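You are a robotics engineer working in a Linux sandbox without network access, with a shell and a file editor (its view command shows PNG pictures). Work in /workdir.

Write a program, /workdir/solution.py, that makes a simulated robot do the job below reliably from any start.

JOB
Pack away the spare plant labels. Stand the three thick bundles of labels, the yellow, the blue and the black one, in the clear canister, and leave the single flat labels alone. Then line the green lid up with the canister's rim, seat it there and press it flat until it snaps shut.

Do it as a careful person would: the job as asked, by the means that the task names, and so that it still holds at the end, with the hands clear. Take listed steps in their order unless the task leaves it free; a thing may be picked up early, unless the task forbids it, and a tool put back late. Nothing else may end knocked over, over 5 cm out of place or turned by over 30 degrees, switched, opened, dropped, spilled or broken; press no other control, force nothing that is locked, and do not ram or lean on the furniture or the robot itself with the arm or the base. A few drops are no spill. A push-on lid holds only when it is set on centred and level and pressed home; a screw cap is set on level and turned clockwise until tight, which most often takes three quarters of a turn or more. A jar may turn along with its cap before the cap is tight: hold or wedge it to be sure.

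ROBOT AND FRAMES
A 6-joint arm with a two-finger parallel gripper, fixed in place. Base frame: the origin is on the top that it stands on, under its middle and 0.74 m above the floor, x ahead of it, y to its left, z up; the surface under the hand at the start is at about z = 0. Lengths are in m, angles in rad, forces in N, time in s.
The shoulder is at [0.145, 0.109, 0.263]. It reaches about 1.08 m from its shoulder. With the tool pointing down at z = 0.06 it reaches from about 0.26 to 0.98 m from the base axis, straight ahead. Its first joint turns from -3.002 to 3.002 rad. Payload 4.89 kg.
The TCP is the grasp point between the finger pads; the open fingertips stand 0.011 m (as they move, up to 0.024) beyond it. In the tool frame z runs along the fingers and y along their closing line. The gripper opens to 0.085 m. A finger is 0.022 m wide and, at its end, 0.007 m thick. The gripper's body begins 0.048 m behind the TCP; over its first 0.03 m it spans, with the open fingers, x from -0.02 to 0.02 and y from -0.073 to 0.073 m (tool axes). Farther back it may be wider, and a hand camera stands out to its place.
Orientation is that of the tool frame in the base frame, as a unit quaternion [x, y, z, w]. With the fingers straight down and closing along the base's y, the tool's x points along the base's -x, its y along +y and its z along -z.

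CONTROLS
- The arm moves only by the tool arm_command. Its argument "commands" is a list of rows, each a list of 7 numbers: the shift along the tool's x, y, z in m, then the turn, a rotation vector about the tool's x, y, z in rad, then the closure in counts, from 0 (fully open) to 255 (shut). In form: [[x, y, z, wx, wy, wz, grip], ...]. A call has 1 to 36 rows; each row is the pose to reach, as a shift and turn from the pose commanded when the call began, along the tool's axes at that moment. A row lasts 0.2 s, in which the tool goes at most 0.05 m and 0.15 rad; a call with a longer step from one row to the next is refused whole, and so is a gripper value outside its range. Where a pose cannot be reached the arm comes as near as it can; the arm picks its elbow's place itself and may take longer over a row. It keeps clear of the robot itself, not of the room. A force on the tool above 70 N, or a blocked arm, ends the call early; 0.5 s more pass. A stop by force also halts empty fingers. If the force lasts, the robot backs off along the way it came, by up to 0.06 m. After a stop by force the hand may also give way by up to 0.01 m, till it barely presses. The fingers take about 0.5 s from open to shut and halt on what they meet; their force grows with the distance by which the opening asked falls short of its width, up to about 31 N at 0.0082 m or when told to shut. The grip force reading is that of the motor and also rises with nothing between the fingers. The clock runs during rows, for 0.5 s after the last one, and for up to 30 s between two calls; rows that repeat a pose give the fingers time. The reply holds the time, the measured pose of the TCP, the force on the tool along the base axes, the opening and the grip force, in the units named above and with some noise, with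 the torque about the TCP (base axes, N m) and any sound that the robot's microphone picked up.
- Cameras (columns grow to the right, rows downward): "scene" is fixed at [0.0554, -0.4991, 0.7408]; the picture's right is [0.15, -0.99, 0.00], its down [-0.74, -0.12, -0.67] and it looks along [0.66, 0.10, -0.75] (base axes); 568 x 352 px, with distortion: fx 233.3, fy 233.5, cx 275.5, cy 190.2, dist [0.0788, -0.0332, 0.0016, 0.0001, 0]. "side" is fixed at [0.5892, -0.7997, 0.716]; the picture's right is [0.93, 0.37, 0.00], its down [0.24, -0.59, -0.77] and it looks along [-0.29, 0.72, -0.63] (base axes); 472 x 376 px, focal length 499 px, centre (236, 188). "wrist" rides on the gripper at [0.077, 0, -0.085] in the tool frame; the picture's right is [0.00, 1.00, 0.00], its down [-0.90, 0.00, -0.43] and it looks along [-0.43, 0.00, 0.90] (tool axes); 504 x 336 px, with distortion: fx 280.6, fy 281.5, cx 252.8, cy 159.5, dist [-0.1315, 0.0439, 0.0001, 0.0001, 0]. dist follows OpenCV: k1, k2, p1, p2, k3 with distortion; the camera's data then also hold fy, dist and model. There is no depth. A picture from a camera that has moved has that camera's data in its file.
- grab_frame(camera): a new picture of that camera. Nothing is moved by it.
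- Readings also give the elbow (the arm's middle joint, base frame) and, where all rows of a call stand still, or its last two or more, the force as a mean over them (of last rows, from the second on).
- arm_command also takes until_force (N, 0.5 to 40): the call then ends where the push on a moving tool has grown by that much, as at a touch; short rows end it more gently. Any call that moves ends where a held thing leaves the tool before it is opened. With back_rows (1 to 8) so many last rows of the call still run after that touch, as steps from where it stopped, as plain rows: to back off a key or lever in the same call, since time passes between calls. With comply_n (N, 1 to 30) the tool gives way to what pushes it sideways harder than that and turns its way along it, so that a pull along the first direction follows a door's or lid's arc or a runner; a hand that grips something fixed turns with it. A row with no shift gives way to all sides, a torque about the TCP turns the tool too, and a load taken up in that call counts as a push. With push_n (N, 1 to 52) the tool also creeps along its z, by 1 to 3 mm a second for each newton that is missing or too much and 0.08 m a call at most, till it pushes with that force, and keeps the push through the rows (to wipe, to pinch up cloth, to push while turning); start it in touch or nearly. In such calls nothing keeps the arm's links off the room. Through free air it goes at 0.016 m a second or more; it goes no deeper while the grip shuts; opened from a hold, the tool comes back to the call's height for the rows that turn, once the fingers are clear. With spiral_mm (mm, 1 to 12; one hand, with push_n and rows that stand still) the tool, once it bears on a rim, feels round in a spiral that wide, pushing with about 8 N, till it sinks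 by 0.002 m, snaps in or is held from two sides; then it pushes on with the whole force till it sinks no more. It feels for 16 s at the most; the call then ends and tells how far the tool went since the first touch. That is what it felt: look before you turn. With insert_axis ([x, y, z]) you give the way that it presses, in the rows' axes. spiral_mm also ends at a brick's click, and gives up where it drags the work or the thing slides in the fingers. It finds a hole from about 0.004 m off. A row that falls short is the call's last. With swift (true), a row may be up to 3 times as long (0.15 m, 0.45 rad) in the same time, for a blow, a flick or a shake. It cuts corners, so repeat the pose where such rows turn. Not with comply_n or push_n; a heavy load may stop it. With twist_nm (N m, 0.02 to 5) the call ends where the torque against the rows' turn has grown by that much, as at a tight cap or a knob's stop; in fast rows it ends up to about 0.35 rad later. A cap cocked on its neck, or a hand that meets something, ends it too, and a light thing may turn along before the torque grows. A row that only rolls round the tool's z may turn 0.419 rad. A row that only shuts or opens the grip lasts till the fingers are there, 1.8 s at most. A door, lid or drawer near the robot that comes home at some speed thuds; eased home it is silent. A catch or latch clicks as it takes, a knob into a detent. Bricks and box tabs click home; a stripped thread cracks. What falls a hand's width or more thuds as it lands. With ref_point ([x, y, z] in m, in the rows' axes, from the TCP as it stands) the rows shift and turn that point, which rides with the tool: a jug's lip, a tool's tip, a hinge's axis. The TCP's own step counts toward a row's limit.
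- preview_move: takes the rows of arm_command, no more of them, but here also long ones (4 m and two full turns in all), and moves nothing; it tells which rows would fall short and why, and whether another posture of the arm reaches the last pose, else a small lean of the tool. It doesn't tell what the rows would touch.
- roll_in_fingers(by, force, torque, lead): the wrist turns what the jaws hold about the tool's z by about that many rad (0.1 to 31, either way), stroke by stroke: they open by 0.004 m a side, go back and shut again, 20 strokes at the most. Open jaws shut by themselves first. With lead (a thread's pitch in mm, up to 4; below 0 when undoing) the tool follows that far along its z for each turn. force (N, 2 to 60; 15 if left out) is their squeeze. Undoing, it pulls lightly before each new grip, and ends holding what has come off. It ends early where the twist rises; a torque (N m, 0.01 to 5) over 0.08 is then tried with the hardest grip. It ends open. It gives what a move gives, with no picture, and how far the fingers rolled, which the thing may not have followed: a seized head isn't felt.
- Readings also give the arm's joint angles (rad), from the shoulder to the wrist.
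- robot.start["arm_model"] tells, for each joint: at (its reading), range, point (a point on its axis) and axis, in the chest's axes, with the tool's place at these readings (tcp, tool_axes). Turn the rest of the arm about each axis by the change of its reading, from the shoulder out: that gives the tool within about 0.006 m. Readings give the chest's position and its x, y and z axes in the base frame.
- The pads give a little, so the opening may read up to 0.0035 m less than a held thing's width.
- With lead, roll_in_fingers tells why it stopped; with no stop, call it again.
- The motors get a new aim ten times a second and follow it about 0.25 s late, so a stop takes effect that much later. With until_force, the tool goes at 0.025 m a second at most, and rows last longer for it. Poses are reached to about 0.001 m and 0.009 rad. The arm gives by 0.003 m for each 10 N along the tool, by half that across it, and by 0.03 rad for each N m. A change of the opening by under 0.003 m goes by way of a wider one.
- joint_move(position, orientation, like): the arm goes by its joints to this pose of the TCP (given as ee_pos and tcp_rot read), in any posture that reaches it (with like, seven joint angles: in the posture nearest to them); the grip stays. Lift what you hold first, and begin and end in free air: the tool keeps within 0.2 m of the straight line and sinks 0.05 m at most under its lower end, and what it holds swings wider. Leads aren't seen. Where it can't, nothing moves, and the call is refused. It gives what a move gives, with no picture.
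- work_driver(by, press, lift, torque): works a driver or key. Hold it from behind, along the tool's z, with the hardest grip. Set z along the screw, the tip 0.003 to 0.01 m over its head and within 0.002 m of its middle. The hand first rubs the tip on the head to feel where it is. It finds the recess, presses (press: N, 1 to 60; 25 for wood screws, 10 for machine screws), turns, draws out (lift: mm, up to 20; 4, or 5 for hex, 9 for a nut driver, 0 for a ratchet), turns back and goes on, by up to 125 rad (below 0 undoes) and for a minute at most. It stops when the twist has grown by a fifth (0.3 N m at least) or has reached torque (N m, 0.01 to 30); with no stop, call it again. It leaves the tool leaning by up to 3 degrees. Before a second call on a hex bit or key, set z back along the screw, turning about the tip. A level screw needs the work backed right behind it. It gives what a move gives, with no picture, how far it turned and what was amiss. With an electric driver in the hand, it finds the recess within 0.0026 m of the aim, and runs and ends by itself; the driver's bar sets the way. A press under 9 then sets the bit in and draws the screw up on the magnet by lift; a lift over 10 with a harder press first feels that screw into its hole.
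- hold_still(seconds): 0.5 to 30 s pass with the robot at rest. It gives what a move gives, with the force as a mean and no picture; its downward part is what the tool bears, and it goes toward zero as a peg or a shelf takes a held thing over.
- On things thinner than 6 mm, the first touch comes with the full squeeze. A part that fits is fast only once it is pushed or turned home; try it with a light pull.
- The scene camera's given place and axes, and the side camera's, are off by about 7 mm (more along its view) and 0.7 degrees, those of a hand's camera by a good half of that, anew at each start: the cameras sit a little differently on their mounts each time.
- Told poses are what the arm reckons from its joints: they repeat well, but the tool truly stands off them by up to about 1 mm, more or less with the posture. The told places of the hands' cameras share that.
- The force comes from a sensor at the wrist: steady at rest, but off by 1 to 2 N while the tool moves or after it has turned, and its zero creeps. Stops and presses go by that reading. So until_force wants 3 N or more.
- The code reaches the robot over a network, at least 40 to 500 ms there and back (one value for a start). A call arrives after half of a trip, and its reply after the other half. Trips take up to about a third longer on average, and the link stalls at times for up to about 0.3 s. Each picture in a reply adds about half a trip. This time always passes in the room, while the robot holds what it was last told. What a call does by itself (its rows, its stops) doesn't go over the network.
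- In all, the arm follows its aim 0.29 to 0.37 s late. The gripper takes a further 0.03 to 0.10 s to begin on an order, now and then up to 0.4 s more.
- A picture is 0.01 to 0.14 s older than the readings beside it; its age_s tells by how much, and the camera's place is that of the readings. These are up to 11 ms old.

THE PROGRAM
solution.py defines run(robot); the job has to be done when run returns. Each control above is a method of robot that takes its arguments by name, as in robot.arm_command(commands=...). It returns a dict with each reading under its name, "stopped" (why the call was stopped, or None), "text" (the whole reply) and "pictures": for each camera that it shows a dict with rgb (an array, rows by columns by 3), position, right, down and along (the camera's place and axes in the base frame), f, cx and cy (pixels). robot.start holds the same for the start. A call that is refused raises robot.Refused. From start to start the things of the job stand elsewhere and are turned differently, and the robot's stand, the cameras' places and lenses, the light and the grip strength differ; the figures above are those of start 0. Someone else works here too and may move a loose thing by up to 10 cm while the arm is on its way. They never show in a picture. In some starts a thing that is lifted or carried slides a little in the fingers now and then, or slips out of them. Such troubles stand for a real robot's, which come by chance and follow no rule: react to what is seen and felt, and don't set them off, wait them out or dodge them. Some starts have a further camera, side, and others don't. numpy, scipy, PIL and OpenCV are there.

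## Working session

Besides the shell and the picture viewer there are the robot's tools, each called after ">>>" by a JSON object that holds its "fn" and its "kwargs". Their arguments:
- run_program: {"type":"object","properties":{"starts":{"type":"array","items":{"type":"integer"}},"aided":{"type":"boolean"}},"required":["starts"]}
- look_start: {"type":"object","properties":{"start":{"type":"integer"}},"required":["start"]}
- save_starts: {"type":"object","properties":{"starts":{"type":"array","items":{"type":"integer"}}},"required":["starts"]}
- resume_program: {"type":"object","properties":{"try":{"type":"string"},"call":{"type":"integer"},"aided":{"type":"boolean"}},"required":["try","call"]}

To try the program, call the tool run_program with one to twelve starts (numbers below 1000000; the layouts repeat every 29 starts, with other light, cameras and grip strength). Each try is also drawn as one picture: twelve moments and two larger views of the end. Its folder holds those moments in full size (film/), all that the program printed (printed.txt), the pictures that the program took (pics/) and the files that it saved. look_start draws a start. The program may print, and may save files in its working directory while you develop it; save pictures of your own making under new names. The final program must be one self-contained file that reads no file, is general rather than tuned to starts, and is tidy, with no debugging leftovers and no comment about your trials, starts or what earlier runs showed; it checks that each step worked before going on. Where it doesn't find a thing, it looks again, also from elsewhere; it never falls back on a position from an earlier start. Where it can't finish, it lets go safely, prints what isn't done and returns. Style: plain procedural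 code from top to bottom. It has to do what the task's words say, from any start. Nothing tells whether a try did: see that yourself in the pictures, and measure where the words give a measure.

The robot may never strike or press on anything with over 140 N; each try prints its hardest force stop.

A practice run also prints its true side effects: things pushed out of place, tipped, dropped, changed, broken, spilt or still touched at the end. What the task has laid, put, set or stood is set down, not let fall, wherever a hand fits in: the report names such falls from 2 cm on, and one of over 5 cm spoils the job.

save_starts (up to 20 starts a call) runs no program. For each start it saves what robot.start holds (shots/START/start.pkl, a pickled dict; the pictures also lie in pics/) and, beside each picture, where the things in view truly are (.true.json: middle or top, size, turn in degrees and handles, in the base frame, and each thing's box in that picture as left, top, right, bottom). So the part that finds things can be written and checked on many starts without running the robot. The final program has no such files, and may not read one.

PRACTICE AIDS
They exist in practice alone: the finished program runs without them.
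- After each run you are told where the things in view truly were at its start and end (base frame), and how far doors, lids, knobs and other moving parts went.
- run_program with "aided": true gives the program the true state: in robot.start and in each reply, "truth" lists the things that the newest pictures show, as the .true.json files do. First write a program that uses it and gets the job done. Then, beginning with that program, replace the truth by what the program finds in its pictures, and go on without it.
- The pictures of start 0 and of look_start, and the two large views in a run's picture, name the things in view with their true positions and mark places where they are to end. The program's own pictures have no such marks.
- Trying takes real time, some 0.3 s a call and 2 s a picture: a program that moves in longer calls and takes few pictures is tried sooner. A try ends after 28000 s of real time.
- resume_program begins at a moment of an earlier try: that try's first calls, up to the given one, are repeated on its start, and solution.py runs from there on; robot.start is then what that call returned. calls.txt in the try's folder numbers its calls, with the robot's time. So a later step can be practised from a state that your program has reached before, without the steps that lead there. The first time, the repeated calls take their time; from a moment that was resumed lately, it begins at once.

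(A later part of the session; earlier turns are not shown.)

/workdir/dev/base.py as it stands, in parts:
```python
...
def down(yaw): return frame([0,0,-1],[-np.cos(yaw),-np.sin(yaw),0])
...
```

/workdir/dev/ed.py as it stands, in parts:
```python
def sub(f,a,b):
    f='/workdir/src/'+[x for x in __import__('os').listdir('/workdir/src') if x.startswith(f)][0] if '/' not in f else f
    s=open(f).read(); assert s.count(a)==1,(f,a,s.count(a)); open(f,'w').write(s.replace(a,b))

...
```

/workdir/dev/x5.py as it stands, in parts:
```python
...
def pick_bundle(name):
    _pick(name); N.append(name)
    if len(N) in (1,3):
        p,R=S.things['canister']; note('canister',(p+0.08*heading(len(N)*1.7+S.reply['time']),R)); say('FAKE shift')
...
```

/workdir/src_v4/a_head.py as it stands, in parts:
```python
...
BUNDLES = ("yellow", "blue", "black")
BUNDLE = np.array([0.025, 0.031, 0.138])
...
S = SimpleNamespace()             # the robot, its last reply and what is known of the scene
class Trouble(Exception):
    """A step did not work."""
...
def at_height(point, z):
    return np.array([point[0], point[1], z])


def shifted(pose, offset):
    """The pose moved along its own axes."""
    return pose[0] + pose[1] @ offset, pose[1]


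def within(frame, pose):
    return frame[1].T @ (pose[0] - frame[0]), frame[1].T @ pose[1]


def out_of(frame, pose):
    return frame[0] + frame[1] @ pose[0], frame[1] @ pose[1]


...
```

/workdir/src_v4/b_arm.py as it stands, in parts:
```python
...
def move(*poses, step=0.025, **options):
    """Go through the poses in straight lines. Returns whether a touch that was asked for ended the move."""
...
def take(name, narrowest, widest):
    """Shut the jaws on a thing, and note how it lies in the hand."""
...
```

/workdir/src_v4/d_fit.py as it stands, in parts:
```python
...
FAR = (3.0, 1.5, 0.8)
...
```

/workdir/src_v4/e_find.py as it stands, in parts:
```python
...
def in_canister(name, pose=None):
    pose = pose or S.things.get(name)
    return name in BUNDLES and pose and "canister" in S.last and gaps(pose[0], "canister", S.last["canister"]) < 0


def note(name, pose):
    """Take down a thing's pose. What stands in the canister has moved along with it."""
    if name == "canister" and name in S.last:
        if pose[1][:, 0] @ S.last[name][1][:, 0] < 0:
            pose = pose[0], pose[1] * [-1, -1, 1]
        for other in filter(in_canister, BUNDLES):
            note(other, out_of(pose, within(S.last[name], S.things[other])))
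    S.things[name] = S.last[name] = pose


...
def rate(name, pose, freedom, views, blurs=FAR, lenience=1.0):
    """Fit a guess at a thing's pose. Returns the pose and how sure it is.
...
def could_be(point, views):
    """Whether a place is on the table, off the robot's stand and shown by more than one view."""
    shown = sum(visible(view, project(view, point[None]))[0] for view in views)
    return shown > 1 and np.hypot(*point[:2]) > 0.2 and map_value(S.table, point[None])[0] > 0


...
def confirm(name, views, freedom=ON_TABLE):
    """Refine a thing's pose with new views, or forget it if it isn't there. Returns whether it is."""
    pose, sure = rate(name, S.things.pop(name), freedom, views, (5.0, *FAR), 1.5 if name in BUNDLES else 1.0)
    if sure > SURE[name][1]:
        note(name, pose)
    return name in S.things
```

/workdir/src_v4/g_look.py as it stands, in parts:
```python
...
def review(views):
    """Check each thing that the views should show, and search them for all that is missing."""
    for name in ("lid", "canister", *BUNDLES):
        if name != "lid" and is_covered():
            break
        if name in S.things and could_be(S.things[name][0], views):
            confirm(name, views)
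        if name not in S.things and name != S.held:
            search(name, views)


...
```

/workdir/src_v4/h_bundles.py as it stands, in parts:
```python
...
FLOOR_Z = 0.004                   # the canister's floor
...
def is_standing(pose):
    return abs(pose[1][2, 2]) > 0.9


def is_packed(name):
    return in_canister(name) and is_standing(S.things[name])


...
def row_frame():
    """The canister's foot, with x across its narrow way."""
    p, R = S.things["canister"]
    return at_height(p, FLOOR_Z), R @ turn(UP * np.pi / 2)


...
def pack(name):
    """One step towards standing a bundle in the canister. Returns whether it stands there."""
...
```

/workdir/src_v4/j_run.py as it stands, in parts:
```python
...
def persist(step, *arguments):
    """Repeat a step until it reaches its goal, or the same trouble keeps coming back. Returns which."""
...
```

```bash
cd /workdir && cat src/h_bundles.py src/j_run.py
```

```text
# ---------------------------------------------------------------- the bundles

OPENING = 0.046                   # of the jaws round a bundle
TOP_GRIP = 0.025                  # the most of a standing bundle's top that they can cover in the canister
FLOOR_Z = 0.004                   # the canister's floor
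ROW_END = 0.031                   # the bundles stand in a row across it, the outer two this far from its middle


def is_standing(pose):
    return abs(pose[1][2, 2]) > 0.9


def is_packed(name):
    return in_canister(name) and is_standing(S.things[name])


def grasps(pose):
    """Tool poses that take a bundle, each with a price for the work that it leaves to do.

    Only a straight hold across the wide side of its top fits into the canister."""
    middle, axes = pose
    for k, sign in ((0, 1), (0, -1), (1, 1), (1, -1)):
        across = sign * axes[:, k]
        if abs(across[2]) > 0.6:
            continue
        down = unit(across * across[2] - UP)
        if is_standing(pose):
            head = axes[:, 2] * np.sign(axes[2, 2])
            ways = [(0, TOP_GRIP, 3 - 3 * k), (0, 0.014, 4.5 - 3 * k), (0.45, 0.028, 4), (-0.45, 0.028, 4)]
        else:
            head = np.cross(down, across)
            ways = [(0.7, 0.06, 6), (0.35, 0.065, 6.5), (0, 0.069, 7), (0.7, 0.02, 8), (0, 0.02, 9), (0, 0.118, 9)]
        for lean, depth, price in ways:
            along, tips = turn(lean * across) @ down, middle + head * (BUNDLE[2] / 2 - depth)
            if not is_standing(pose):
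                tips[2] = max(tips[2] - 0.009, 0.004) + FINGER / 2 * np.sin(lean)
            yield (tips - TIP * along, np.column_stack([np.cross(across, along), across, along])), price


def best_grasp(name, pose):
    """The cost of the best way to take a bundle that has this pose, and the tool's pose for it.

    A way that was tried in vain costs more."""
    options = []
    for grasp, price in grasps(pose):
        way = [shifted(grasp, [0, 0, -back]) for back in (0.0, 0.03, 0.07, 0.14)]
        cost = price + effort(way + [over(*way[-1])], OPENING, [name])
        cost += sum(2 for p, R in S.tried if np.linalg.norm(p - grasp[0]) < 0.006 and np.trace(R.T @ grasp[1]) > 2.9)
        if cost < np.inf:
            options.append((cost + 0.1 * abs(posture(*grasp)[5]), grasp))
    return min(options, key=first, default=(np.inf, None))


def pick_bundle(name):
    """Take a bundle, checking its place twice on the way down."""
    before = S.things[name]
    cost, grasp = best_grasp(name, before)
    if cost > 22:
        raise Trouble(f"there is no room to take the {name} bundle")
    S.tried.append(grasp)
    set_grip(OPENING)
    travel(*shifted(grasp, [0, 0, -0.14]))
    for back in (0.055, 0.0):
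        if not confirm(name, [look()]):
            raise Trouble(f"the {name} bundle is not where it was")
        aim = out_of(S.things[name], within(before, grasp))
        move(shifted(aim, [0, 0, -back]), step=0.015)
    take(name, 0.021, 0.035)
    S.tried.clear()


def fits_canister():
    return abs(S.hold[1][1, 1]) > 0.95 and abs(S.hold[1][2, 2]) > 0.99


def carry(p, R):
    """Take the held bundle to a pose slowly, and no higher than what is in the way asks."""
    route = [forward(q)[:2] for q in waypoints(p, R, 0.12)]
    load = [placed(box_corners(-BUNDLE / 2 - 0.015, BUNDLE / 2 + 0.015), S.hold)]
    z = max(tool_pose()[0][2] + 0.03, p[2])
    while z < TRAVEL_Z and effort([(at_height(place, z), axes) for place, axes in route], 0.05, load=load) > 1:
        z += 0.025
    move(*[(at_height(place, z), axes) for place, axes in route], (p, R))


def stand_on_table():
    """Set the held bundle down where it is easy to take again: upright if the hold allows it, else flat."""
    name, (offset, axes), options = S.held, S.hold, []
    spots = free_spots(tool_pose()[0])
    for size, up in zip(np.tile(BUNDLE, 2), np.vstack([axes.T, -axes.T])):
        if abs(up[1]) > 0.5 or up[2] > 0.2:
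            continue
        for spot, yaw in product(spots, np.arange(0, 2 * np.pi, np.pi / 4)):
            R = turn_onto(pointing_down(yaw) @ up, UP) @ pointing_down(yaw)
            pose = at_height(spot, size / 2) - R @ offset, R
            cost = effort([pose, shifted(pose, [0, 0, -0.05]), over(*pose)], OPENING)
            if cost < np.inf:
                options.append((cost + 0.4 * np.abs(posture(*pose) - joints()).sum() + 2 * (size < 0.1), pose))
    if not options:
        raise Trouble("there is no free spot on the table")
    easiest = sorted(options, key=first)[:20]
    options = [(cost + best_grasp(name, out_of(pose, S.hold))[0], pose) for cost, pose in easiest]
    p, R = min(options, key=first)[1]
    carry(p + 0.03 * UP, R)
    move((p - 0.008 * UP, R), step=0.003, until_force=5)
    release(OPENING)
    move(shifted(tool_pose(), [0, 0, -0.05]), step=0.015)
    S.things.pop(name)


def row_frame():
    """The canister's foot, with x across its narrow way."""
    p, R = S.things["canister"]
    return at_height(p, FLOOR_Z), R @ turn(UP * np.pi / 2)


def next_slot():
    """The place along the row that is farthest from the other bundles: first the two ends, last the middle."""
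    taken = [within(row_frame(), S.things[name])[0][0] for name in BUNDLES if in_canister(name)]
    return max(np.linspace(-ROW_END, ROW_END, 63), key=lambda x: min((abs(x - other) for other in taken), default=0))


def put_in_canister():
    """Lower the held bundle into the next place of the row until it stands, and let go."""
    def hand(z, yaw):
        p, R = out_of(row_frame(), (np.array([next_slot(), 0, z]), pointing_down(yaw)))
        return p - R @ (S.hold[0] * [1, 0, 1]) + BUNDLE[2] / 2 * UP, R

    def turning(yaw):
        qs = [posture(*hand(z, yaw)) for z in (0.0, CANISTER[2] + 0.05)]
        return strain(qs) + 0.1 * abs(qs[1][5] - joints()[5]) if strain(qs) < np.inf else np.inf

    name, before, yaw = S.held, S.things["canister"][0], min((0, np.pi), key=turning)
    carry(*hand(CANISTER[2] + 0.05, yaw))
    if not confirm("canister", [look_past_load()]) or np.linalg.norm(S.things["canister"][0] - before) > 0.008:
        S.things.pop("canister", None)
        raise Trouble("the canister is not where it was")
    move(hand(CANISTER[2] + 0.03, yaw))
    if move(hand(0.035, yaw), step=0.01, until_force=8):
        raise Trouble("the bundle met something in the canister")
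    move(hand(-0.004, yaw), step=0.003, until_force=5)
    release(0.037)
    S.things[name] = at_height(S.things[name][0], FLOOR_Z + BUNDLE[2] / 2), row_frame()[1]
    move((at_height(tool_pose()[0], 0.3), tool_pose()[1]), step=0.02)
    view = look()
    for other in ("canister", *filter(in_canister, BUNDLES)):
        confirm(other, [view])


def pack(name):
    """One step towards standing a bundle in the canister. Returns whether it stands there."""
    locate("canister")
    if S.held and fits_canister():
        put_in_canister()
    elif S.held:
        stand_on_table()
    elif locate(name) and not is_packed(name):
        pick_bundle(name)
    return bool(is_packed(name))


# ---------------------------------------------------------------- the job

def draw_back():
    """Rise clear of everything, an empty hand first backing off along its fingers."""
    if not S.held and tool_pose()[0][2] < LEVEL_TRAVEL_Z - 0.02:
        move(shifted(tool_pose(), [0, 0, -0.03]), step=0.01)
    rise()


def put_down():
    """Set down whatever the hand holds, and draw back."""
    if S.held == "lid":
        put_lid_back()
    elif S.held:
        stand_on_table()
    draw_back()


def attempt(step, *arguments):
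    """What a step returns, or None if it runs into trouble."""
    try:
        return step(*arguments)
    except Trouble as trouble:
        print(trouble)
        S.troubles[str(trouble)] += 1
        return None


def persist(step, *arguments):
    """Repeat a step until it reaches its goal, or the same trouble keeps coming back. Returns which."""
    S.troubles.clear()
    for _ in range(40):
        result = attempt(step, *arguments)
        if result:
            return True
        if result is None:
            attempt(draw_back)
        if any(count > (9 if "slipped" in trouble else 3) for trouble, count in S.troubles.items()):
            break
    attempt(put_down)
    return False


def run(robot):
    S.robot, S.reply, S.grip, S.held, S.tilted, S.snapped = robot, robot.start, 0, None, 0, False
    S.mount, S.things, S.last, S.first, S.troubles, S.tried = np.zeros(6), {}, {}, {}, Counter(), []
    load_arm_model(robot.start)
    missing = list(BUNDLES)
    for _ in range(3 if persist(take_stock) else 0):
        for name in missing:
            persist(pack, name)
        missing = [name for name in BUNDLES if not is_packed(name)]
    for name in missing:
        print(f"Not done: {title(name)} does not stand in the canister.")
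    if missing or not persist(close):
        print("Not done: the lid is not snapped shut.")
    else:
        print("Done: the three bundles stand in the canister, and its lid has snapped shut.")
```

```bash
cd /workdir && cat src/i_lid.py && cat dev/ed.py dev/mk.sh && cat dev/dbg.py | head -80
```

```text
# ---------------------------------------------------------------- the lid
#
# The lid is wider than the jaws, so it is slid out over the table's edge and pinched across a corner.
# The finger under it would keep it from its seat. It is therefore laid askew on top of the rim,
# and turned by two fingertips until it lines up and drops home.

LEVEL = np.array([[0.0, 0.0, 1.0], [1.0, 0.0, 0.0], [0.0, 1.0, 0.0]])   # fingers along x, camera to the left
SLANT = 0.35                      # of the fingers to the lid's side
LID_OPENING = 0.04
INSET = 0.025                     # how far the lid's middle stays inside the table's edge
ON_RIM, SEATED = 0.1975, 0.18     # the height of its middle on the canister


def level_effort(hand, ignore):
    """The effort of a level pose of the hand and of the way to it, from above and along the fingers."""
    back = shifted(hand, [0, 0, -0.055])
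    return effort([hand, back, over(*back)], LID_OPENING, ignore)


def edge_effort(hand, margin):
    """The effort of taking the lid at the table's edge, which the lower finger must miss by the margin."""
    point, out = max(S.edges, key=lambda edge: (hand[0] - edge[0]) @ edge[1])
    corners = placed(np.vstack(hand_parts(LID_OPENING)), hand)
    clearance = ((corners[corners[:, 2] < 0.004] - point) @ out).min(initial=1.0)
    return level_effort(hand, ["lid"]) + 100 * max(0.0, 0.02 - clearance) if clearance > margin else np.inf


def best_laying(hold, near=None):
    """The cost of laying a lid that is so held askew on the rim, and the hand's pose, just clear of the wall.

    The hand's axes may be asked to stay near given ones."""
    (p, axes), options = S.things["canister"], []
    for angle, flip in product(np.radians(np.r_[-65:-20:5, 25:70:5]), (0, np.pi)):
        centred = holding((at_height(p, ON_RIM), turn(UP * (angle + flip)) @ axes), hold)
        if near is not None and np.linalg.norm(turn_vector(centred[1] @ near.T)) > 0.35:
            continue
        for offset in np.arange(0.006, 0.017 if near is None else 0.021, 0.002):
            hand = shifted(centred, offset * np.array([0.97, 0, -0.26]))
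            if gaps(placed(hand_cloud(LID_OPENING), hand), "canister").min() > 0.004:
                wrist = placed(plane_grid(0.02, 0, (-0.06, -0.3), (0.07, -0.1))[..., [0, 2, 1]], hand)
                cost = level_effort(hand, SIZES) + 100 * offset + 2 * abs(abs(angle) - 0.7)
                options.append((cost + 3 * np.mean(map_value(S.bare, wrist) == 0), hand))
                break
    return min(options, key=first, default=(np.inf, None))


def corner_holds():
    """How the lid can lie in the level hand, with the pads spanning a corner and the camera on the outer side.

    Each hold comes with the cost of laying the lid on the canister with it."""
    for k, side in product((0, 1), (1, -1)):
        pads = np.r_[np.roll(LID[:2], k) / 2 - 0.0143, 0] * [-1, side, 1]
        R = turn(UP * side * SLANT) @ LEVEL * [side, side, 1]
        hold = within((pads + (PAD / 2 - TIP) * R[:, 2], R), (np.zeros(3), turn(UP * k * np.pi / 2)))
        yield best_laying(hold)[0], hold


def edge_places(holds):
    """Poses to which the lid could be slid, each with its cost and the outward direction of its edge."""
    here, axes = S.things["lid"]
    for (point, out), shift in product(S.edges, np.arange(-0.4, 0.41, 0.05)):
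        middle = at_height(here + ((point - here) @ out - INSET) * out + shift * np.cross(out, UP), LID[2] / 2)
        length = np.linalg.norm(middle - here)
        if length > 0.55 or strain([posture(*over(middle, pointing_down(bearing(middle))))]) == np.inf:
            continue
        swept = np.linspace(here, middle, 20)[:, None] + box_corners(-0.35 * LID, 0.35 * LID)
        litter = np.mean((map_value(S.table, swept) > 0) & (map_value(S.bare, swept) == 0))
        for (cost, hold), angle in product(holds, np.radians([30, 42, 54, 66])):
            side = np.sign(hold[1][1, 2])
            R = turn(UP * (bearing(-out) + side * angle)) @ LEVEL * [side, side, 1] @ hold[1]
            swing = wrap(2 * (bearing(R[:, 0]) - bearing(axes[:, 0]))) / 2
            cost += edge_effort(holding((middle, R), hold), 0.011) + 20 * litter + 6 * length + 0.5 * abs(swing)
            yield cost, (middle, turn(UP * swing) @ axes), out


def hover_over_lid(R):
    """Check from above that the lid is still there."""
    lid = S.things["lid"]
    set_grip(FULL_OPENING)
    travel(lid[0] + 0.17 * UP, R)
    if not confirm("lid", [look()]) or np.linalg.norm(S.things["lid"][0] - lid[0]) > 0.007:
        raise Trouble("the lid is not where it was")
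    note("lid", lid)


def touch_lid(R, opening):
    """Come down on the lid's middle with the fingertips."""
    hover_over_lid(R)
    set_grip(opening)
    p = S.things["lid"][0] + (LID[2] / 2 + fingertips(opening)) * UP
    move((p + 0.018 * UP, R))
    if not move((p - 0.012 * UP, R), step=0.004, until_force=5):
        raise Trouble("the fingertips did not meet the lid")


def drag_lid(steps, force, **options):
    """Press the fingertips on the lid, move them by these shifts and turns from where they are, and lift them."""
    dwell(4, push_n=force)
    p, R = tool_pose()
    move(*[(p + shift, turn(UP * swing) @ R) for shift, swing in steps], step=0.008, **options)
    move(shifted(tool_pose(), [0, 0, -0.05]))


def slide_lid(holds):
    """Turn the lid and draw it out over the table's edge, with both fingertips staying over the table."""
    cost, goal, out = min(edge_places(holds), key=first, default=(np.inf, None, None))
    if cost == np.inf:
        raise Trouble("the lid cannot be brought to an edge within reach")
    p, R = S.things["lid"]
    swing, options = turn_vector(goal[1] @ R.T)[2], []
    for yaw in bearing(out) + np.array([0, np.pi]):
        poses = [(at_height(place, 0.04), pointing_down(angle))
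                 for place, angle in ((p, yaw - swing), (p, yaw), (goal[0], yaw))]
        options.append((effort([over(*poses[0]), *poses, over(*poses[2])], FULL_OPENING, ["lid"]), poses[0][1]))
    touch_lid(min(options, key=first)[1], FULL_OPENING)
    drag_lid([(0, swing), (at_height(goal[0] - p, 0), swing)], 9, push_n=9)
    note("lid", goal)
    move(shifted(tool_pose(), [0, 0, -0.11]))
    if not confirm("lid", [look()]):
        raise Trouble("the lid did not follow the fingers")


def fetch_lid():
    """Take the lid by a corner that stands far enough out over the table's edge, or else slide it there."""
    lid, holds = S.things["lid"], [item for item in corner_holds() if item[0] < 10]
    if not holds:
        raise Trouble("there is no room to work beside the canister")
    hands = [(cost, holding((lid[0], lid[1] * [sign, sign, 1]), hold)) for cost, hold in holds for sign in (1, -1)]
    cost, S.perch = min(((cost + edge_effort(hand, 0.006), hand) for cost, hand in hands), key=first)
    if cost > 12 and is_covered():
        raise Trouble("there is no room to take the lid off again")
    if cost > 12:
        return slide_lid(holds)
    set_grip(LID_OPENING)
    travel(*shifted(S.perch, [0, 0, -0.055]))
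    pose, support = fit(LID_SHAPE, lid, [look()], 0.2 * RESTING, NEAR)
    if support < 0.5 or np.linalg.norm(pose[0] - lid[0]) > 0.015:
        S.things.pop("lid")
        raise Trouble("the lid is not where it was")
    move(S.perch, step=0.006)
    take("lid", 0.024, 0.031)


def put_lid_back():
    """Return the held lid to the table's edge."""
    p, R = S.perch
    travel(p + 0.05 * UP, R)
    move(S.perch, step=0.005)
    release(LID_OPENING)
    move(shifted(S.perch, [0, 0, -0.055]), step=0.01)
    S.things.pop("lid")


def lay_lid():
    """Lay the held lid on the rim, having checked both the hold and the canister's place."""
    cost, hand = best_laying(S.hold)
    if cost > 12:
        put_lid_back()
        raise Trouble("there is no room to lay the lid down in this hold")
    p, R = hand
    travel(p + 0.09 * UP, R)
    views = [look()]
    move((p + 0.04 * UP, R))
    views.append(look())
    measure_hold(without_shade(views[1]))
    views = [without(view, placed(1.1 * LID_SHAPE, out_of(view.tool, S.hold))) for view in views]
    pose, support = fit(CANISTER_SHAPE, S.things["canister"], views, 0.2 * ON_TABLE)
    if support < 0.3 or np.linalg.norm(pose[0] - S.things["canister"][0]) > 0.015:
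        put_lid_back()
        S.things.pop("canister")
        raise Trouble("the canister is not where it was")
    cost, hand = best_laying(S.hold, R)
    if cost > 12:
        raise Trouble("the lid has shifted too far in the fingers to be laid from this side")
    p, R = hand
    move((p + 0.03 * UP, R))
    move((p - 0.005 * UP, R), step=0.003, until_force=6)
    release(LID_OPENING)
    move(shifted(tool_pose(), [0, 0, -0.055]), step=0.007)


def inspect_lid():
    """Measure the lid, and the canister under it, from three sides."""
    set_grip(FULL_OPENING)
    p, R = S.things["lid"]
    views = look_round(p, 0.465, 0.22)
    guesses = [(p, R)] + [(at_height(p, z), turn(UP * bearing(R[:, 0]))) for z in (ON_RIM, SEATED)]
    note("lid", max((rate("lid", guess, RESTING, views) for guess in guesses), key=second)[0])
    if not (confirm("lid", views, RESTING) or search("lid", views) and is_covered()):
        raise Trouble("the lid is not where it was")
    views = [without(view, placed(1.05 * LID_SHAPE, S.things["lid"])) for view in views]
    below = at_height(S.things["lid"][0], CANISTER[2] / 2)
    guesses = [S.last["canister"], *scan(CANISTER_SHAPE, below, views, 0.04)]
    canister, support = max((fit(CANISTER_SHAPE, guess, views, ON_TABLE) for guess in guesses), key=second)
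    if support < 0.3:
        raise Trouble("the canister does not show under the lid")
    note("canister", canister)


def misfit_of_lid():
    """The shift and the turn that would bring the lid into its seat."""
    (p, R), (middle, axes) = S.things["lid"], S.things["canister"]
    return at_height(middle, SEATED) - p, wrap(2 * (bearing(axes[:, 0]) - bearing(R[:, 0]))) / 2


def wrist_for(swings):
    """The easiest of the hand's orientations, square to the lid, in which it can turn by these angles."""
    (p, axes), options = S.things["lid"], []
    for yaw in bearing(axes[:, 0]) + np.arange(4) * np.pi / 2:
        qs = [posture(p + 0.03 * UP, pointing_down(yaw + swing)) for swing in (0, *swings)]
        if strain(qs) < np.inf:
            options.append((strain(qs) + 0.1 * abs(qs[0][5]), pointing_down(yaw)))
    if not options:
        raise Trouble("the lid is out of reach")
    return min(options, key=first)[1]


def centre_lid():
    """Centre the lid on the rim, a little short of lining up. It follows a shift only while it is being turned."""
    (p, axes), (shift, swing) = S.things["lid"], misfit_of_lid()
    swings = swing - np.copysign([0.22] if abs(swing) > 0.4 else [0.5, 0.22], swing)
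    touch_lid(wrist_for(swings), FULL_OPENING)
    drag_lid([(at_height(shift, 0), angle) for angle in swings], 18)
    note("lid", (p + at_height(shift, 0), turn(UP * swings[-1]) @ axes))


def turn_lid_home():
    """Turn the centred lid on through the line, where it drops from under the fingertips."""
    (p, axes), (shift, swing) = S.things["lid"], misfit_of_lid()
    swings = [swing / 2, swing + np.copysign(0.14, swing)]
    touch_lid(wrist_for(swings), FULL_OPENING)
    drag_lid([(at_height(shift, 0), angle) for angle in swings], 11)
    note("lid", (p + shift, turn(UP * swing) @ axes))


def overhang():
    """The direction in which the lid stands out the most over the canister, and its half width that way."""
    middle, walls = S.things["canister"]
    offset = (S.things["lid"][0] - middle) @ walls
    k = np.argmax(np.abs(offset[:2]))
    return walls[:, k] * np.sign(offset[k]), LID[k] / 2


def nudge_lid():
    """One side of the lid rides on the rim: push the low side in until it meets the wall."""
    (out, half), middle = overhang(), S.things["canister"][0]
    flush = at_height(middle, ON_RIM) + out * (half + FINGER / 2 - 0.002)
    R = min((pointing_down(bearing(sign * out)) for sign in (1, -1)),
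            key=lambda R: effort([(flush + 0.02 * out, R)], 0.05, SIZES))
    hover_over_lid(R)
    set_grip(0.05)
    move((flush + 0.02 * out + 0.07 * UP, R), (flush + 0.02 * out, R), step=0.015)
    move((flush, R), step=0.002)
    move((flush + 0.015 * out, R), step=0.005)


def settle_lid():
    """Nudging does not help: press lightly on the tilted lid, so that it comes down one way or the other."""
    touch_lid(wrist_for([]), 0)
    drag_lid([(0, 0)], 8)


def take_lid_off():
    """One side of the lid has fallen inside: draw it further out that way, and take it again by a corner."""
    (p, axes), out = S.things["lid"], overhang()[0]
    missing = 0.04 - (p - S.things["canister"][0]) @ out
    if missing < 0.006:
        return fetch_lid()
    touch_lid(wrist_for([]), 0)
    drag_lid([((missing + 0.002) * out, 0)], 5, push_n=5)
    note("lid", (p + missing * out, axes))


def press_lid():
    """Press the middle of the seated lid, harder and harder until it snaps. Returns whether it did."""
    touch_lid(pointing_down(bearing(S.things["lid"][0])), 0)
    for force in (20, 28, 35):
        dwell(8, push_n=force)
        if S.snapped:
            break
    dwell(3, push_n=3)
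    rise()
    return S.snapped


def seat_lid():
    """Look how the lid lies on the canister, and do what that calls for. Returns whether it has snapped shut."""
    inspect_lid()
    (shift, swing), walls = misfit_of_lid(), S.things["canister"][1]
    aside, is_down = np.abs(shift @ walls)[:2].max(), shift[2] > -0.005
    S.tilted = S.tilted + 1 if abs(S.things["lid"][1][2, 2]) < 0.997 else 0
    if is_down and aside > 0.006:
        take_lid_off()
    elif S.tilted > 2:
        settle_lid()
    elif S.tilted:
        nudge_lid()
    elif is_down:
        return press_lid()
    elif abs(swing) > 0.4 or aside > 0.002:
        centre_lid()
    else:
        turn_lid_home()
    return False


def close():
    """One step towards the closed canister. Returns whether the lid has been pressed and has snapped shut."""
    if S.held:
        lay_lid()
    elif locate("lid") and not is_covered():
        locate("canister")
        fetch_lid()
    else:
        return seat_lid()
    return False


def sub(f,a,b):
    f='/workdir/src/'+[x for x in __import__('os').listdir('/workdir/src') if x.startswith(f)][0] if '/' not in f else f
    s=open(f).read(); assert s.count(a)==1,(f,a,s.count(a)); open(f,'w').write(s.replace(a,b))

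def cut(f,a,b,new):
    f='/workdir/src/'+[x for x in __import__('os').listdir('/workdir/src') if x.startswith(f)][0]
    s=open(f).read(); i=s.index(a); j=s.index(b,i) if b else len(s); open(f,'w').write(s[:i]+new+s[j:])
cd /workdir; cat src/*.py dev/dbg.py > solution.py; python3 -c "import ast;ast.parse(open('solution.py').read())"; cat src/*.py | wc -l


# ---- practice logging
import pickle, traceback, time
LOG=[]; TRUTH={}
_look=look
def _nm(name): return 'bundle' if name in BUNDLES else 'label can' if name=='canister' else 'canister lid'
def look():
    command(S.robot.arm_command, commands=[[0.0] * 6 + [S.grip]])
    r=S.robot.grab_frame(camera='wrist'); pic=r['pictures']['wrist']
    import sys; tag=sys._getframe(1).f_code.co_name
    if tag=='look_past_load': tag=sys._getframe(2).f_code.co_name
    LOG.append(dict(tag=tag,pic=pic,truth=r.get('truth'),ee=S.reply['ee_pos'],rot=S.reply['tcp_rot'],grip=S.reply['grip_width'],q=S.reply['joint angles'],things=dict(S.things),held=S.held,hold=getattr(S,'hold',None),mount=S.mount.copy(),time=S.reply['time']))
    return make_view(pic,tool_pose(),S.reply['grip_width'])
def _err(name,pose):
    T=[t for t in (LOG[-1]['truth'] or []) if _nm(name) in t['name']]
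    if not T or pose is None: return ''
    t=min(T,key=lambda t:np.linalg.norm(t['centre']-pose[0]))
    return 'e%s y%.1f t%d/%d'%(np.round(1000*(pose[0]-t['centre'])).astype(int),(np.degrees(bearing(pose[1][:,0]))-t['yaw']+90)%180-90,np.degrees(np.arccos(min(1,abs(pose[1][2,2])))),t['tilt'])
FULL=[]; CALLS=[]
def say(*a): FULL.append('%d %.0fs '%(len(LOG)-1,S.reply['time'])+' '.join(str(x) for x in a))
_rate=rate; RATED=[]
def rate(name,*a,**k):
    r=_rate(name,*a,**k); RATED.append(r); return r
_search=search; _confirm=confirm
def search(name,views):
    del RATED[:]; r=_search(name,views)
    best=sorted(RATED,key=lambda x:-x[1]); rival=[x[1] for x in best if np.linalg.norm(x[0][0]-best[0][0][0])>0.03]
    say('  search',name,len(views),r,'%.2f/%.2f'%(best[0][1] if best else 0,rival[0] if rival else 0),np.round(S.things[name][0],3) if r else '',_err(name,S.things[name]) if r else ''); return r
def confirm(name,views,*a):
    r=_confirm(name,views,*a); say('  confirm',name,'%.2f'%RATED[-1][1],_err(name,RATED[-1][0]),'' if r else 'LOST'); return r
def _trace(n):
    f=globals()[n]
    def g(*a,**k):
        say(n,*[x for x in a if isinstance(x,(str,int))])
        CALLS.append((n,*[x for x in a if isinstance(x,str)]))
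        if CALLS.count(CALLS[-1])>(16 if n=='inspect_lid' else 18 if n in('pick_bundle','put_in_canister','stand_on_table') else 8): raise RuntimeError('looping '+n)
        try: r=f(*a,**k)
        except Trouble as e: say('  TROUBLE',e); raise
        if n=='measure_hold': say('  hold',np.round(1000*S.hold[0]),_err(S.held,out_of(tool_pose(),S.hold)))
        if n=='inspect_lid':
            o,w=misfit_of_lid(); T={('lid' in t['name']):t for t in LOG[-1]['truth'] or [] if 'canister' in t['name']}
            tr='%s %d t%d'%(np.round(1000*(np.array(T[False]['centre'])+0.088*UP-T[True]['centre'])).astype(int),(T[False]['yaw']-T[True]['yaw']+90)%180-90,T[True]['tilt']) if len(T)==2 else ''
            say('  on rim',np.round(1000*o,1),'%.1f t%.1f'%(np.degrees(w),np.degrees(np.arccos(S.things['lid'][1][2,2]))),'true',tr,'| lid %.2f'%RATED[-1][1],_err('lid',S.things['lid']),'| can',_err('canister',S.things['canister']))
        if n=='press_lid': say('  ->',S.snapped)
        return r
    globals()[n]=g
for _n in 'take_stock pick_bundle stand_on_table put_in_canister fetch_lid slide_lid lay_lid centre_lid turn_lid_home nudge_lid settle_lid take_lid_off press_lid put_lid_back measure_hold inspect_lid'.split(): _trace(_n)
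_print=print; SAID=[]
def print(*a):
    t=' '.join(map(str,a)); say('PRINT',t[:100])
    if SAID.count(t)<1: _print(t)
    SAID.append(t)
    if SAID.count(t)>(3 if "slipped" not in t else 9): raise RuntimeError('looping')
_run=run
def run(robot):
    try: _run(robot)
    except Exception: _print(traceback.format_exc()[-120:]); say(traceback.format_exc())
    finally:
        pickle.dump(LOG,open('log.pkl','wb')); open('trace.txt','w').write('\n'.join(FULL)+'\n')
```

```bash
cd /workdir && cat src/c_cam.py src/d_fit.py; ls; ls dev; cat dev/x5.py
```

```text
# ---------------------------------------------------------------- wrist camera

def fingertips(opening):
    """How far they stand beyond the TCP."""
    return 0.024 - 0.004 * opening / FULL_OPENING - 0.009 * (opening / FULL_OPENING) ** 4


def hand_parts(opening):
    """Corner sets of convex parts, in the tool frame, that cover the hand."""
    tip, half = fingertips(opening), opening / 2
    parts = [box_corners([-0.0375, -0.0375, -0.24], [0.0375, 0.0375, -0.075]),
             box_corners([-0.02, -0.045, -0.08], [0.02, 0.045, -0.048]),
             box_corners([-0.057, -0.025, -0.115], [0.1, 0.025, -0.075])]
    for side in ([1, 1, 1], [1, -1, 1]):
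        pad = box_corners([-0.011, half, tip - 0.038], [0.011, half + 0.007, tip])
        back = box_corners([-0.009, half, tip - 0.038], [0.009, half + 0.013, tip - 0.007])
        link = np.vstack([box_corners([-0.0135, half + 0.004, tip - 0.042], [0.0135, half + 0.018, tip - 0.032]),
                          box_corners([-0.0135, 0.01, tip - 0.085], [0.0135, half + 0.038, tip - 0.055])])
        parts += [pad * side, back * side, link * side]
    return parts


def make_view(picture, tool, opening):
    view = SimpleNamespace(
        rgb=cv2.GaussianBlur(picture["rgb"].astype(np.float32), (0, 0), 0.7), tool=tool,
        place=np.array(picture["position"], float), dist=np.array(picture.get("dist", np.zeros(5)), float),
        axes=np.column_stack([picture["right"], picture["down"], picture["along"]]),
        focal=np.array([picture["f"], picture.get("fy", picture["f"])]),
        centre=np.array([picture["cx"], picture["cy"]]))
    view.free = np.ones(view.rgb.shape[:2], np.uint8)
    for part in hand_parts(opening)[3:]:
        paint(view.free, view, placed(part, tool))
    view.free = cv2.erode(view.free, np.ones((13, 13), np.uint8), borderValue=1)
    return view


def look():
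    dwell(1)
    picture = S.robot.grab_frame(camera="wrist")["pictures"]["wrist"]
    return make_view(picture, tool_pose(), S.reply["grip_width"])


def camera(view, mount=None):
    """Place and axes of the camera, corrected for how it sits on its mount."""
    mount = S.mount if mount is None else mount
    return view.place + view.axes @ mount[:3], view.axes @ turn(mount[3:])


def project(view, points):
    """Pixels of points; those far outside the lens's field are put off the picture."""
    place, axes = camera(view)
    local = (points - place) @ axes
    depth = np.maximum(local[..., 2], 1e-4)
    x, y = local[..., 0] / depth, local[..., 1] / depth
    k1, k2, p1, p2, k3 = view.dist
    r2 = np.minimum(x * x + y * y, 2.0)
    gain = 1 + r2 * (k1 + r2 * (k2 + r2 * k3))
    bent = np.stack([x * gain + 2 * p1 * x * y + p2 * (r2 + 2 * x * x),
                     y * gain + 2 * p2 * x * y + p1 * (r2 + 2 * y * y)], -1)
    return np.clip(bent * view.focal + view.centre, -5000, 5000)


def sample(image, pixels, nearest=False):
    flat = pixels.reshape(-1, 2).astype(np.float32)
    padded = np.vstack([flat, np.zeros((256 - len(flat) % 256, 2), np.float32)]).reshape(-1, 256, 2)
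    values = cv2.remap(image, padded, None, cv2.INTER_NEAREST if nearest else cv2.INTER_LINEAR)
    return values.reshape(-1, *image.shape[2:])[:len(flat)].reshape(pixels.shape[:-1] + image.shape[2:])


def visible(view, pixels):
    height, width = view.free.shape
    inside = (pixels > 2).all(-1) & (pixels < [width - 3, height - 3]).all(-1)
    return inside & (sample(view.free, pixels, nearest=True) > 0)


def paint(mask, view, corners):
    """Blank out the picture of a convex thing."""
    return cv2.fillConvexPoly(mask, cv2.convexHull(np.rint(project(view, corners)).astype(np.int32)), 0)


def without(view, corners):
    """The view, less what a convex thing covers."""
    return SimpleNamespace(**{**vars(view), "free": paint(view.free.copy(), view, corners)})


def without_shade(view):
    """The view with every pixel equally bright, so that only edges between colours are left."""
    return SimpleNamespace(**{**vars(view), "rgb": 150 * (view.rgb + 10) / (view.rgb.mean(-1, keepdims=True) + 10)})


def plane_grid(cell, z=0.0, low=GRID_LOW, high=GRID_HIGH):
    x, y = np.meshgrid(np.arange(low[0], high[0], cell), np.arange(low[1], high[1], cell), indexing="ij")
    return np.stack([x, y, np.full_like(x, z)], -1)


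def table_matches(views):
    """Pairs of sight lines, in their cameras' axes, that meet the same spot of the table."""
    grid, maps, matches = plane_grid(0.002), [], []
    for view in views:
        pixels = project(view, grid)
        grey = np.log(sample(view.rgb, pixels).sum(-1) + 30)
        detail = cv2.GaussianBlur(grey, (0, 0), 1.0) - cv2.GaussianBlur(grey, (0, 0), 5.0)
        seen = cv2.erode(visible(view, pixels).astype(np.uint8), np.ones((25, 25), np.uint8))
        maps.append(((128 + 120 * np.tanh(detail * 8)).astype(np.uint8), seen))
    flow = dict(winSize=(19, 19), maxLevel=2)
    for i, (one, seen_in_one) in enumerate(maps):
        for j, (other, seen_in_other) in enumerate(maps[:i]):
            a = cv2.goodFeaturesToTrack(one, 150, 0.03, 8, mask=seen_in_one & seen_in_other, blockSize=9)
            if a is None:
                continue
            b, found, _ = cv2.calcOpticalFlowPyrLK(one, other, a, None, **flow)
            again = cv2.calcOpticalFlowPyrLK(other, one, b, None, **flow)[0]
            good = (found[:, 0] > 0) & (np.linalg.norm(again - a, axis=-1)[:, 0] < 0.3)
            good &= np.linalg.norm(b - a, axis=-1)[:, 0] < 14
            pair = []
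            for view, cells in ((views[i], a), (views[j], b)):
                place, axes = camera(view)
                spots = grid[0, 0] + 0.002 * np.c_[cells[good, 0, ::-1], np.zeros(good.sum())]
                pair.append((view, (spots - place) @ axes))
            matches.append(pair)
    return matches


def calibrate(views):
    """Find how the camera sits on its mount: all views must agree on the table's pattern."""
    def spots(view, rays, mount):
        place, axes = camera(view, mount)
        rays = rays @ axes.T
        return place[:2] - rays[:, :2] * place[2] / rays[:, 2:]

    def misfit(mount):
        apart = [(spots(*a, mount) - spots(*b, mount)).ravel() for a, b in matches]
        return np.concatenate(apart + [mount * np.repeat([0.15, 0.1], 3)]) * 1000

    for scales in ((4.0, 1.5), (0.7,)):
        matches = table_matches(views)
        for scale in scales:
            S.mount = least_squares(misfit, S.mount, loss="cauchy", f_scale=scale, x_scale=0.003).x


# ---------------------------------------------------------------- fitting shapes to edges

def ring(length, width, corner, z):
    """A rectangle with round corners."""
    points = []
    for k, signs in enumerate(([1, 1, 0], [-1, 1, 0], [-1, -1, 0], [1, -1, 0])):
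        middle = (np.array([length, width, 0]) / 2 - corner) * signs + z * UP
        angles = (k + np.linspace(0, 1, 6 if corner else 1)) * np.pi / 2
        points += [middle + corner * heading(angle) for angle in angles]
    return points


BUNDLE_SHAPE = np.array([ring(0.023, 0.0285, 0, -0.069), ring(0.023, 0.0285, 0, 0.0675)])
BUNDLE_TOP = BUNDLE_SHAPE[[1, 1]]
CANISTER_SHAPE = np.array([ring(0.107, 0.0968, 0.023, -0.092), ring(0.1225, 0.11, 0.023, 0.09)])
LID_SHAPE = np.array([ring(0.1328, 0.1208, 0.0285, -0.0135), ring(0.129, 0.1165, 0.0265, 0.0125)])
SHAPES = {"canister": CANISTER_SHAPE, "lid": LID_SHAPE, **dict.fromkeys(BUNDLES, BUNDLE_SHAPE)}

# How far a thing is likely to be off: one row for each way in which it may shift or turn.
ON_TABLE = np.diag([0.02, 0.02, 0, 0, 0, 0.5])[[0, 1, 5]]
RESTING = np.diag([0.02, 0.02, 0.002, 0.04, 0.04, 0.5])
NEAR = (8.0, 4.0, 2.0, 1.0)       # blurs, in pixels, for things close to the camera and for others
FAR = (3.0, 1.5, 0.8)


def edge_points(view, shape, pose, spacing=4.0):
    """Points on the outline of a shape and, if it is tall, round the end that faces the camera, with their tangents."""
    corners, n = placed(shape, pose), shape.shape[1]
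    place, axes = camera(view)
    local = (corners - place) @ axes
    if local[:, 2].min() < 0.02:
        return np.zeros((0, 3)), np.zeros((0, 3))
    flat = (local[:, :2] / local[:, 2:] * view.focal).astype(np.float32)
    loops = [cv2.convexHull(flat, returnPoints=False).ravel()]
    height = (place - pose[0]) @ pose[1][:, 2]
    if abs(height) > 1.5 * shape[-1, 0, 2] > 0.05:
        loops.append(np.arange(n) + (len(corners) - n) * (height > 0))
    pairs = {tuple(sorted(pair)) for loop in loops for pair in zip(loop, np.roll(loop, 1))}
    points, tangents = [], []
    for i, j in pairs:
        count = int(min(np.linalg.norm(flat[j] - flat[i]) / spacing + 0.7, 150))
        points.append(corners[i] + np.outer((np.arange(count) + 0.5) / max(count, 1), corners[j] - corners[i]))
        tangents.append(np.tile(corners[j] - corners[i], (count, 1)))
    return np.vstack(points), np.vstack(tangents)


def edge_profiles(view, shape, pose, offsets):
    """Edge strength across the expected edges, and how far each moves (px) as the thing shifts and turns."""
    points, tangents = edge_points(view, shape, pose)
    pixels = project(view, points)
    keep = visible(view, pixels)
    points, tangents, pixels = points[keep], tangents[keep], pixels[keep]
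    slopes = np.stack([project(view, points + 1e-4 * axis) - pixels for axis in np.eye(3)], -1) / 1e-4
    along = np.einsum("kij,kj->ki", slopes, tangents)
    along /= np.linalg.norm(along, axis=1, keepdims=True) + 1e-9
    normals = along[:, ::-1] * [1, -1]
    shift = np.einsum("ki,kij->kj", normals, slopes)
    across = pixels[:, None] + offsets[:, None] * normals[:, None]
    colours = np.log(sum(sample(view.rgb, across + k * along[:, None]) for k in (-1.2, 0, 1.2)) / 3 + 25)
    change = np.linalg.norm(np.gradient(colours, offsets, axis=1), axis=-1)
    crest = ndimage.maximum_filter1d(change, 7, axis=1)
    strength = (change / (crest + 1e-6)) ** 8 * crest ** 2 / (crest ** 2 + 0.04 ** 2) * visible(view, across)
    return strength, np.hstack([shift, np.cross(points - pose[0], shift)])


def fit(shape, pose, views, freedom, blurs=FAR):
    """Move a shape onto the edges in the views. Returns the pose and the share of its edges that they bear out."""
    total = np.zeros(len(freedom))
    for blur in blurs:
        offsets = np.arange(-3 * blur - 2, 3 * blur + 2.01, 0.5)
        found = [edge_profiles(view, shape, pose, offsets) for view in views]
        strength, J = np.vstack([f[0] for f in found]), np.vstack([f[1] for f in found]) @ freedom.T
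        if len(J) < 12:
            return pose, 0.0
        step = np.zeros(len(freedom))
        for _ in range(12):
            votes = strength * np.exp(-0.5 * ((offsets - (J @ step)[:, None]) / blur) ** 2)
            weight = 0.3 / (votes.sum(1) + 0.5) / blur ** 2
            step = np.linalg.solve(J.T @ (J * (weight * votes.sum(1))[:, None]) + np.eye(len(step)),
                                   J.T @ (weight * (votes @ offsets)) - total)
        total += step
        change = step @ freedom
        pose = pose[0] + change[:3], turn(change[3:]) @ pose[1]
    return pose, votes.max(1).mean()


def best_fit(shape, guesses, views, freedom):
    """The best of the fits, from several guesses, to a thing that is close to the camera."""
    return max((fit(shape, guess, views, freedom, NEAR) for guess in guesses), key=second)


def edge_directions(view):
    """A picture of the edges, each as a unit vector at twice its angle, so that its sign drops out."""
    down, right = np.gradient(np.log(view.rgb + 25), axis=(0, 1))
    doubled = ((right + 1j * down) ** 2).sum(-1)
    doubled *= view.free / (np.abs(doubled) + 0.03 ** 2)
    return cv2.GaussianBlur(np.dstack([doubled.real, doubled.imag]).astype(np.float32), (0, 0), 1.0)


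def scan(shape, middle, views, reach):
    """The few upright poses near middle whose outlines lie best along edges."""
    views = [view for view in views if visible(view, project(view, placed(shape, (middle, np.eye(3))))).mean() > 0.3]
    edges = [edge_directions(view) for view in views]
    shifts, found = plane_grid(0.005, 0, (-reach, -reach), (reach, reach)).reshape(-1, 1, 3), []
    for yaw in np.arange(0, np.pi, np.pi / 16):
        score = np.zeros(len(shifts))
        for view, image in zip(views, edges):
            points, tangents = edge_points(view, shape, (middle, turn(UP * yaw)), 10.0)
            along = (project(view, points + 0.01 * tangents) - project(view, points)) @ [1, 1j]
            normal = -np.exp(2j * np.angle(along))
            score += (sample(image, project(view, points + shifts)) @ [1, -1j] @ normal).real
        found.append((score.max(), (middle + shifts[score.argmax(), 0], turn(UP * yaw))))
    return [pose for _, pose in sorted(found, key=first, reverse=True)[:4]]


clean_v3.py
clean_v4.py
dev
out
pics
runs
shots
solution.py
src
src_v1
src_v2
src_v3
src_v4
start0
base.py
c1.py
c2.py
c3.py
dbg.py
e1.py
e10.py
e11.py
e12.py
e13.py
e14.py
e15.py
e16.py
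e17.py
e18.py
e19.py
e2.py
e3.py
e4.py
e5.py
e6.py
e7.py
e8.py
e9.py
ed.py
grid.py
h.py
hook.py
i_lid_v1.txt
kin.py
list.py
list2.py
mk.sh
mont.py
mont2.py
ov.py
ov2.py
sheet.py
show.py
sum.py
t.py
t1.py
t10.py
t11.py
t12.py
t13.py
t14.py
t15.py
t16.py
t17.py
t18.py
t19.py
t2.py
t20.py
t21.py
t22.py
t23.py
t24.py
t3.py
t30.py
t31.py
t32.py
t33.py
t34.py
t35.py
t36.py
t37.py
t38.py
t39.py
t4.py
t40.py
t41.py
t42.py
t43.py
t44.py
t45.py
t46.py
t47.py
t5.py
t6.py
t7.py
t8.py
t9.py
x1.py
x2.py
x3.py
x4.py
x5.py
_pick=pick_bundle; N=[]
def pick_bundle(name):
    _pick(name); N.append(name)
    if len(N) in (1,3):
        p,R=S.things['canister']; note('canister',(p+0.08*heading(len(N)*1.7+S.reply['time']),R)); say('FAKE shift')
_review=review; M=[]
def review(views):
    if S.held and len(N)==3 and not M: M.append(1); say('FAKE miss'); return
    _review(views)
```

```bash
cd /workdir && python3 - <<'EOF'
exec(open('dev/ed.py').read())
sub('e_','''    pose = pose or S.things.get(name)
    return name in BUNDLES''','''    """Whether this is a bundle whose pose, or else the one in which it was last seen, lies within the canister."""
    pose = pose or name != S.held and S.last.get(name)
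    return name in BUNDLES''')
sub('e_','''            note(other, out_of(pose, within(S.last[name], S.things[other])))
''','''            S.last[other] = out_of(pose, within(S.last[name], S.last[other]))
            if other in S.things:
                S.things[other] = S.last[other]
''')
sub('e_','''    """Refine a thing's pose with new views, or forget it if it isn't there. Returns whether it is."""
    pose, sure = rate(name, S.things.pop(name), freedom, views, (5.0, *FAR), 1.5 if name in BUNDLES else 1.0)
''','''    """Refine a thing's pose with new views, or count it as missing if it isn't there. Returns whether it is."""
    S.things.pop(name, None)
    pose, sure = rate(name, S.last[name], freedom, views, (5.0, *FAR), 2.5 if name in BUNDLES else 1.0)
''')
sub('g_','''        if name in S.things and could_be(S.things[name][0], views):''','''        if name in S.things and not is_packed(name) and could_be(S.things[name][0], views):''')
sub('h_','''    return in_canister(name) and is_standing(S.things[name])''','''    return bool(name in S.things and in_canister(name) and is_standing(S.things[name]))''')
sub('h_','''def pick_bundle(name):
    """Take a bundle, checking its place twice on the way down."""''','''def pick_bundle(name, limit):
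    """Take a bundle, if that costs no more than the limit, checking its place twice on the way down."""''')
sub('h_','''    if cost > 22:''','''    if cost > limit:''')
sub('h_','''        move(shifted(aim, [0, 0, -back]), step=0.015)
    take(''','''        if move(shifted(aim, [0, 0, -back]), step=0.01, until_force=10):
            raise Trouble(f"the hand met something on its way to the {name} bundle")
    take(''')
sub('h_','''within(row_frame(), S.things[name])[0][0] for name in BUNDLES if in_canister(name)]''','''within(row_frame(), S.last[name])[0][0] for name in BUNDLES if in_canister(name)]''')
sub('h_','''    S.things[name] = at_height(S.things[name][0], FLOOR_Z + BUNDLE[2] / 2), row_frame()[1]
''','''    note(name, (at_height(S.things[name][0], FLOOR_Z + BUNDLE[2] / 2), row_frame()[1]))
''')
sub('h_','def pack(name):','def pack(name, limit):')
sub('h_','''        pick_bundle(name)
    return bool(is_packed(name))''','''        pick_bundle(name, limit)
    return is_packed(name)''')
sub('j_','''    for _ in range(3 if persist(take_stock) else 0):
        for name in missing:
            persist(pack, name)
''','''    for limit in GRASP_LIMITS if persist(take_stock) else ():
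        for name in missing:
            persist(pack, name, limit)
''')
sub('h_','''ROW_END = 0.031                   # the bundles stand in a row across it, the outer two this far from its middle
''','''ROW_END = 0.031                   # the bundles stand in a row across it, the outer two this far from its middle
GRASP_LIMITS = (14, 22, 22)       # for each round: a bundle that is hemmed in waits until the others are packed
''')
EOF
diff -r src src_v4; sed -i 's/def pick_bundle(name):/def pick_bundle(name,limit):/; s/_pick(name); N/_pick(name,limit); N/' dev/x5.py; sh dev/mk.sh; cat dev/sum.py; cat dev/sheet.py
```

```text
diff -r src/e_find.py src_v4/e_find.py
21,22c21
<     """Whether this is a bundle whose pose, or else the one in which it was last seen, lies within the canister."""
<     pose = pose or name != S.held and S.last.get(name)
---
>     pose = pose or S.things.get(name)
32,34c31
<             S.last[other] = out_of(pose, within(S.last[name], S.last[other]))
<             if other in S.things:
<                 S.things[other] = S.last[other]
---
>             note(other, out_of(pose, within(S.last[name], S.things[other])))
163,165c160,161
<     """Refine a thing's pose with new views, or count it as missing if it isn't there. Returns whether it is."""
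<     S.things.pop(name, None)
<     pose, sure = rate(name, S.last[name], freedom, views, (5.0, *FAR), 2.5 if name in BUNDLES else 1.0)
---
>     """Refine a thing's pose with new views, or forget it if it isn't there. Returns whether it is."""
>     pose, sure = rate(name, S.things.pop(name), freedom, views, (5.0, *FAR), 1.5 if name in BUNDLES else 1.0)
diff -r src/g_look.py src_v4/g_look.py
47c47
<         if name in S.things and not is_packed(name) and could_be(S.things[name][0], views):
---
>         if name in S.things and could_be(S.things[name][0], views):
diff -r src/h_bundles.py src_v4/h_bundles.py
7d6
< GRASP_LIMITS = (14, 22, 22)       # for each round: a bundle that is hemmed in waits until the others are packed
15c14
<     return bool(name in S.things and in_canister(name) and is_standing(S.things[name]))
---
>     return in_canister(name) and is_standing(S.things[name])
55,56c54,55
< def pick_bundle(name, limit):
<     """Take a bundle, if that costs no more than the limit, checking its place twice on the way down."""
---
> def pick_bundle(name):
>     """Take a bundle, checking its place twice on the way down."""
59c58
<     if cost > limit:
---
>     if cost > 22:
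68,69c67
<         if move(shifted(aim, [0, 0, -back]), step=0.01, until_force=10):
<             raise Trouble(f"the hand met something on its way to the {name} bundle")
---
>         move(shifted(aim, [0, 0, -back]), step=0.015)
121c119
<     taken = [within(row_frame(), S.last[name])[0][0] for name in BUNDLES if in_canister(name)]
---
>     taken = [within(row_frame(), S.things[name])[0][0] for name in BUNDLES if in_canister(name)]
145c143
<     note(name, (at_height(S.things[name][0], FLOOR_Z + BUNDLE[2] / 2), row_frame()[1]))
---
>     S.things[name] = at_height(S.things[name][0], FLOOR_Z + BUNDLE[2] / 2), row_frame()[1]
152c150
< def pack(name, limit):
---
> def pack(name):
160,161c158,159
<         pick_bundle(name, limit)
<     return is_packed(name)
---
>         pick_bundle(name)
>     return bool(is_packed(name))
diff -r src/j_run.py src_v4/j_run.py
49c49
<     for limit in GRASP_LIMITS if persist(take_stock) else ():
---
>     for _ in range(3 if persist(take_stock) else 0):
51c51
<             persist(pack, name, limit)
---
>             persist(pack, name)
1479
import sys,glob,re
pat=sys.argv[2] if len(sys.argv)>2 else r'TROUBLE|LOST|False|laid|hold|on rim|->|stand_on|slide_lid|nudge|lid_off|search \w+ [34] '
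for d in sorted(glob.glob('/workdir/runs/%s_*'%sys.argv[1]),key=lambda r:int(r.split('start')[1])):
    print('==',d.split('/')[-1]); last=None
    for l in open(d+'/trace.txt'):
        l=l.rstrip()
        if re.search(pat,l) and l!=last and 'choose_side' not in l and 'measure_hold' not in l: print(re.sub(r' +',' ',l)[:170])
        last=l
import sys,glob,cv2,numpy as np
ims=[]
for d in sorted(glob.glob('/workdir/runs/%s_*'%sys.argv[1])):
    im=cv2.imread(sorted(glob.glob(d+'/film/*.png'))[-1]); im=cv2.resize(im,(384,240),interpolation=cv2.INTER_AREA)
    cv2.putText(im,d.split('start')[1],(4,18),0,0.6,(255,255,255),2); ims.append(im)
while len(ims)%4: ims.append(ims[0]*0)
cv2.imwrite('/workdir/out/sheet.png',np.vstack([np.hstack(ims[i:i+4]) for i in range(0,len(ims),4)]))
```

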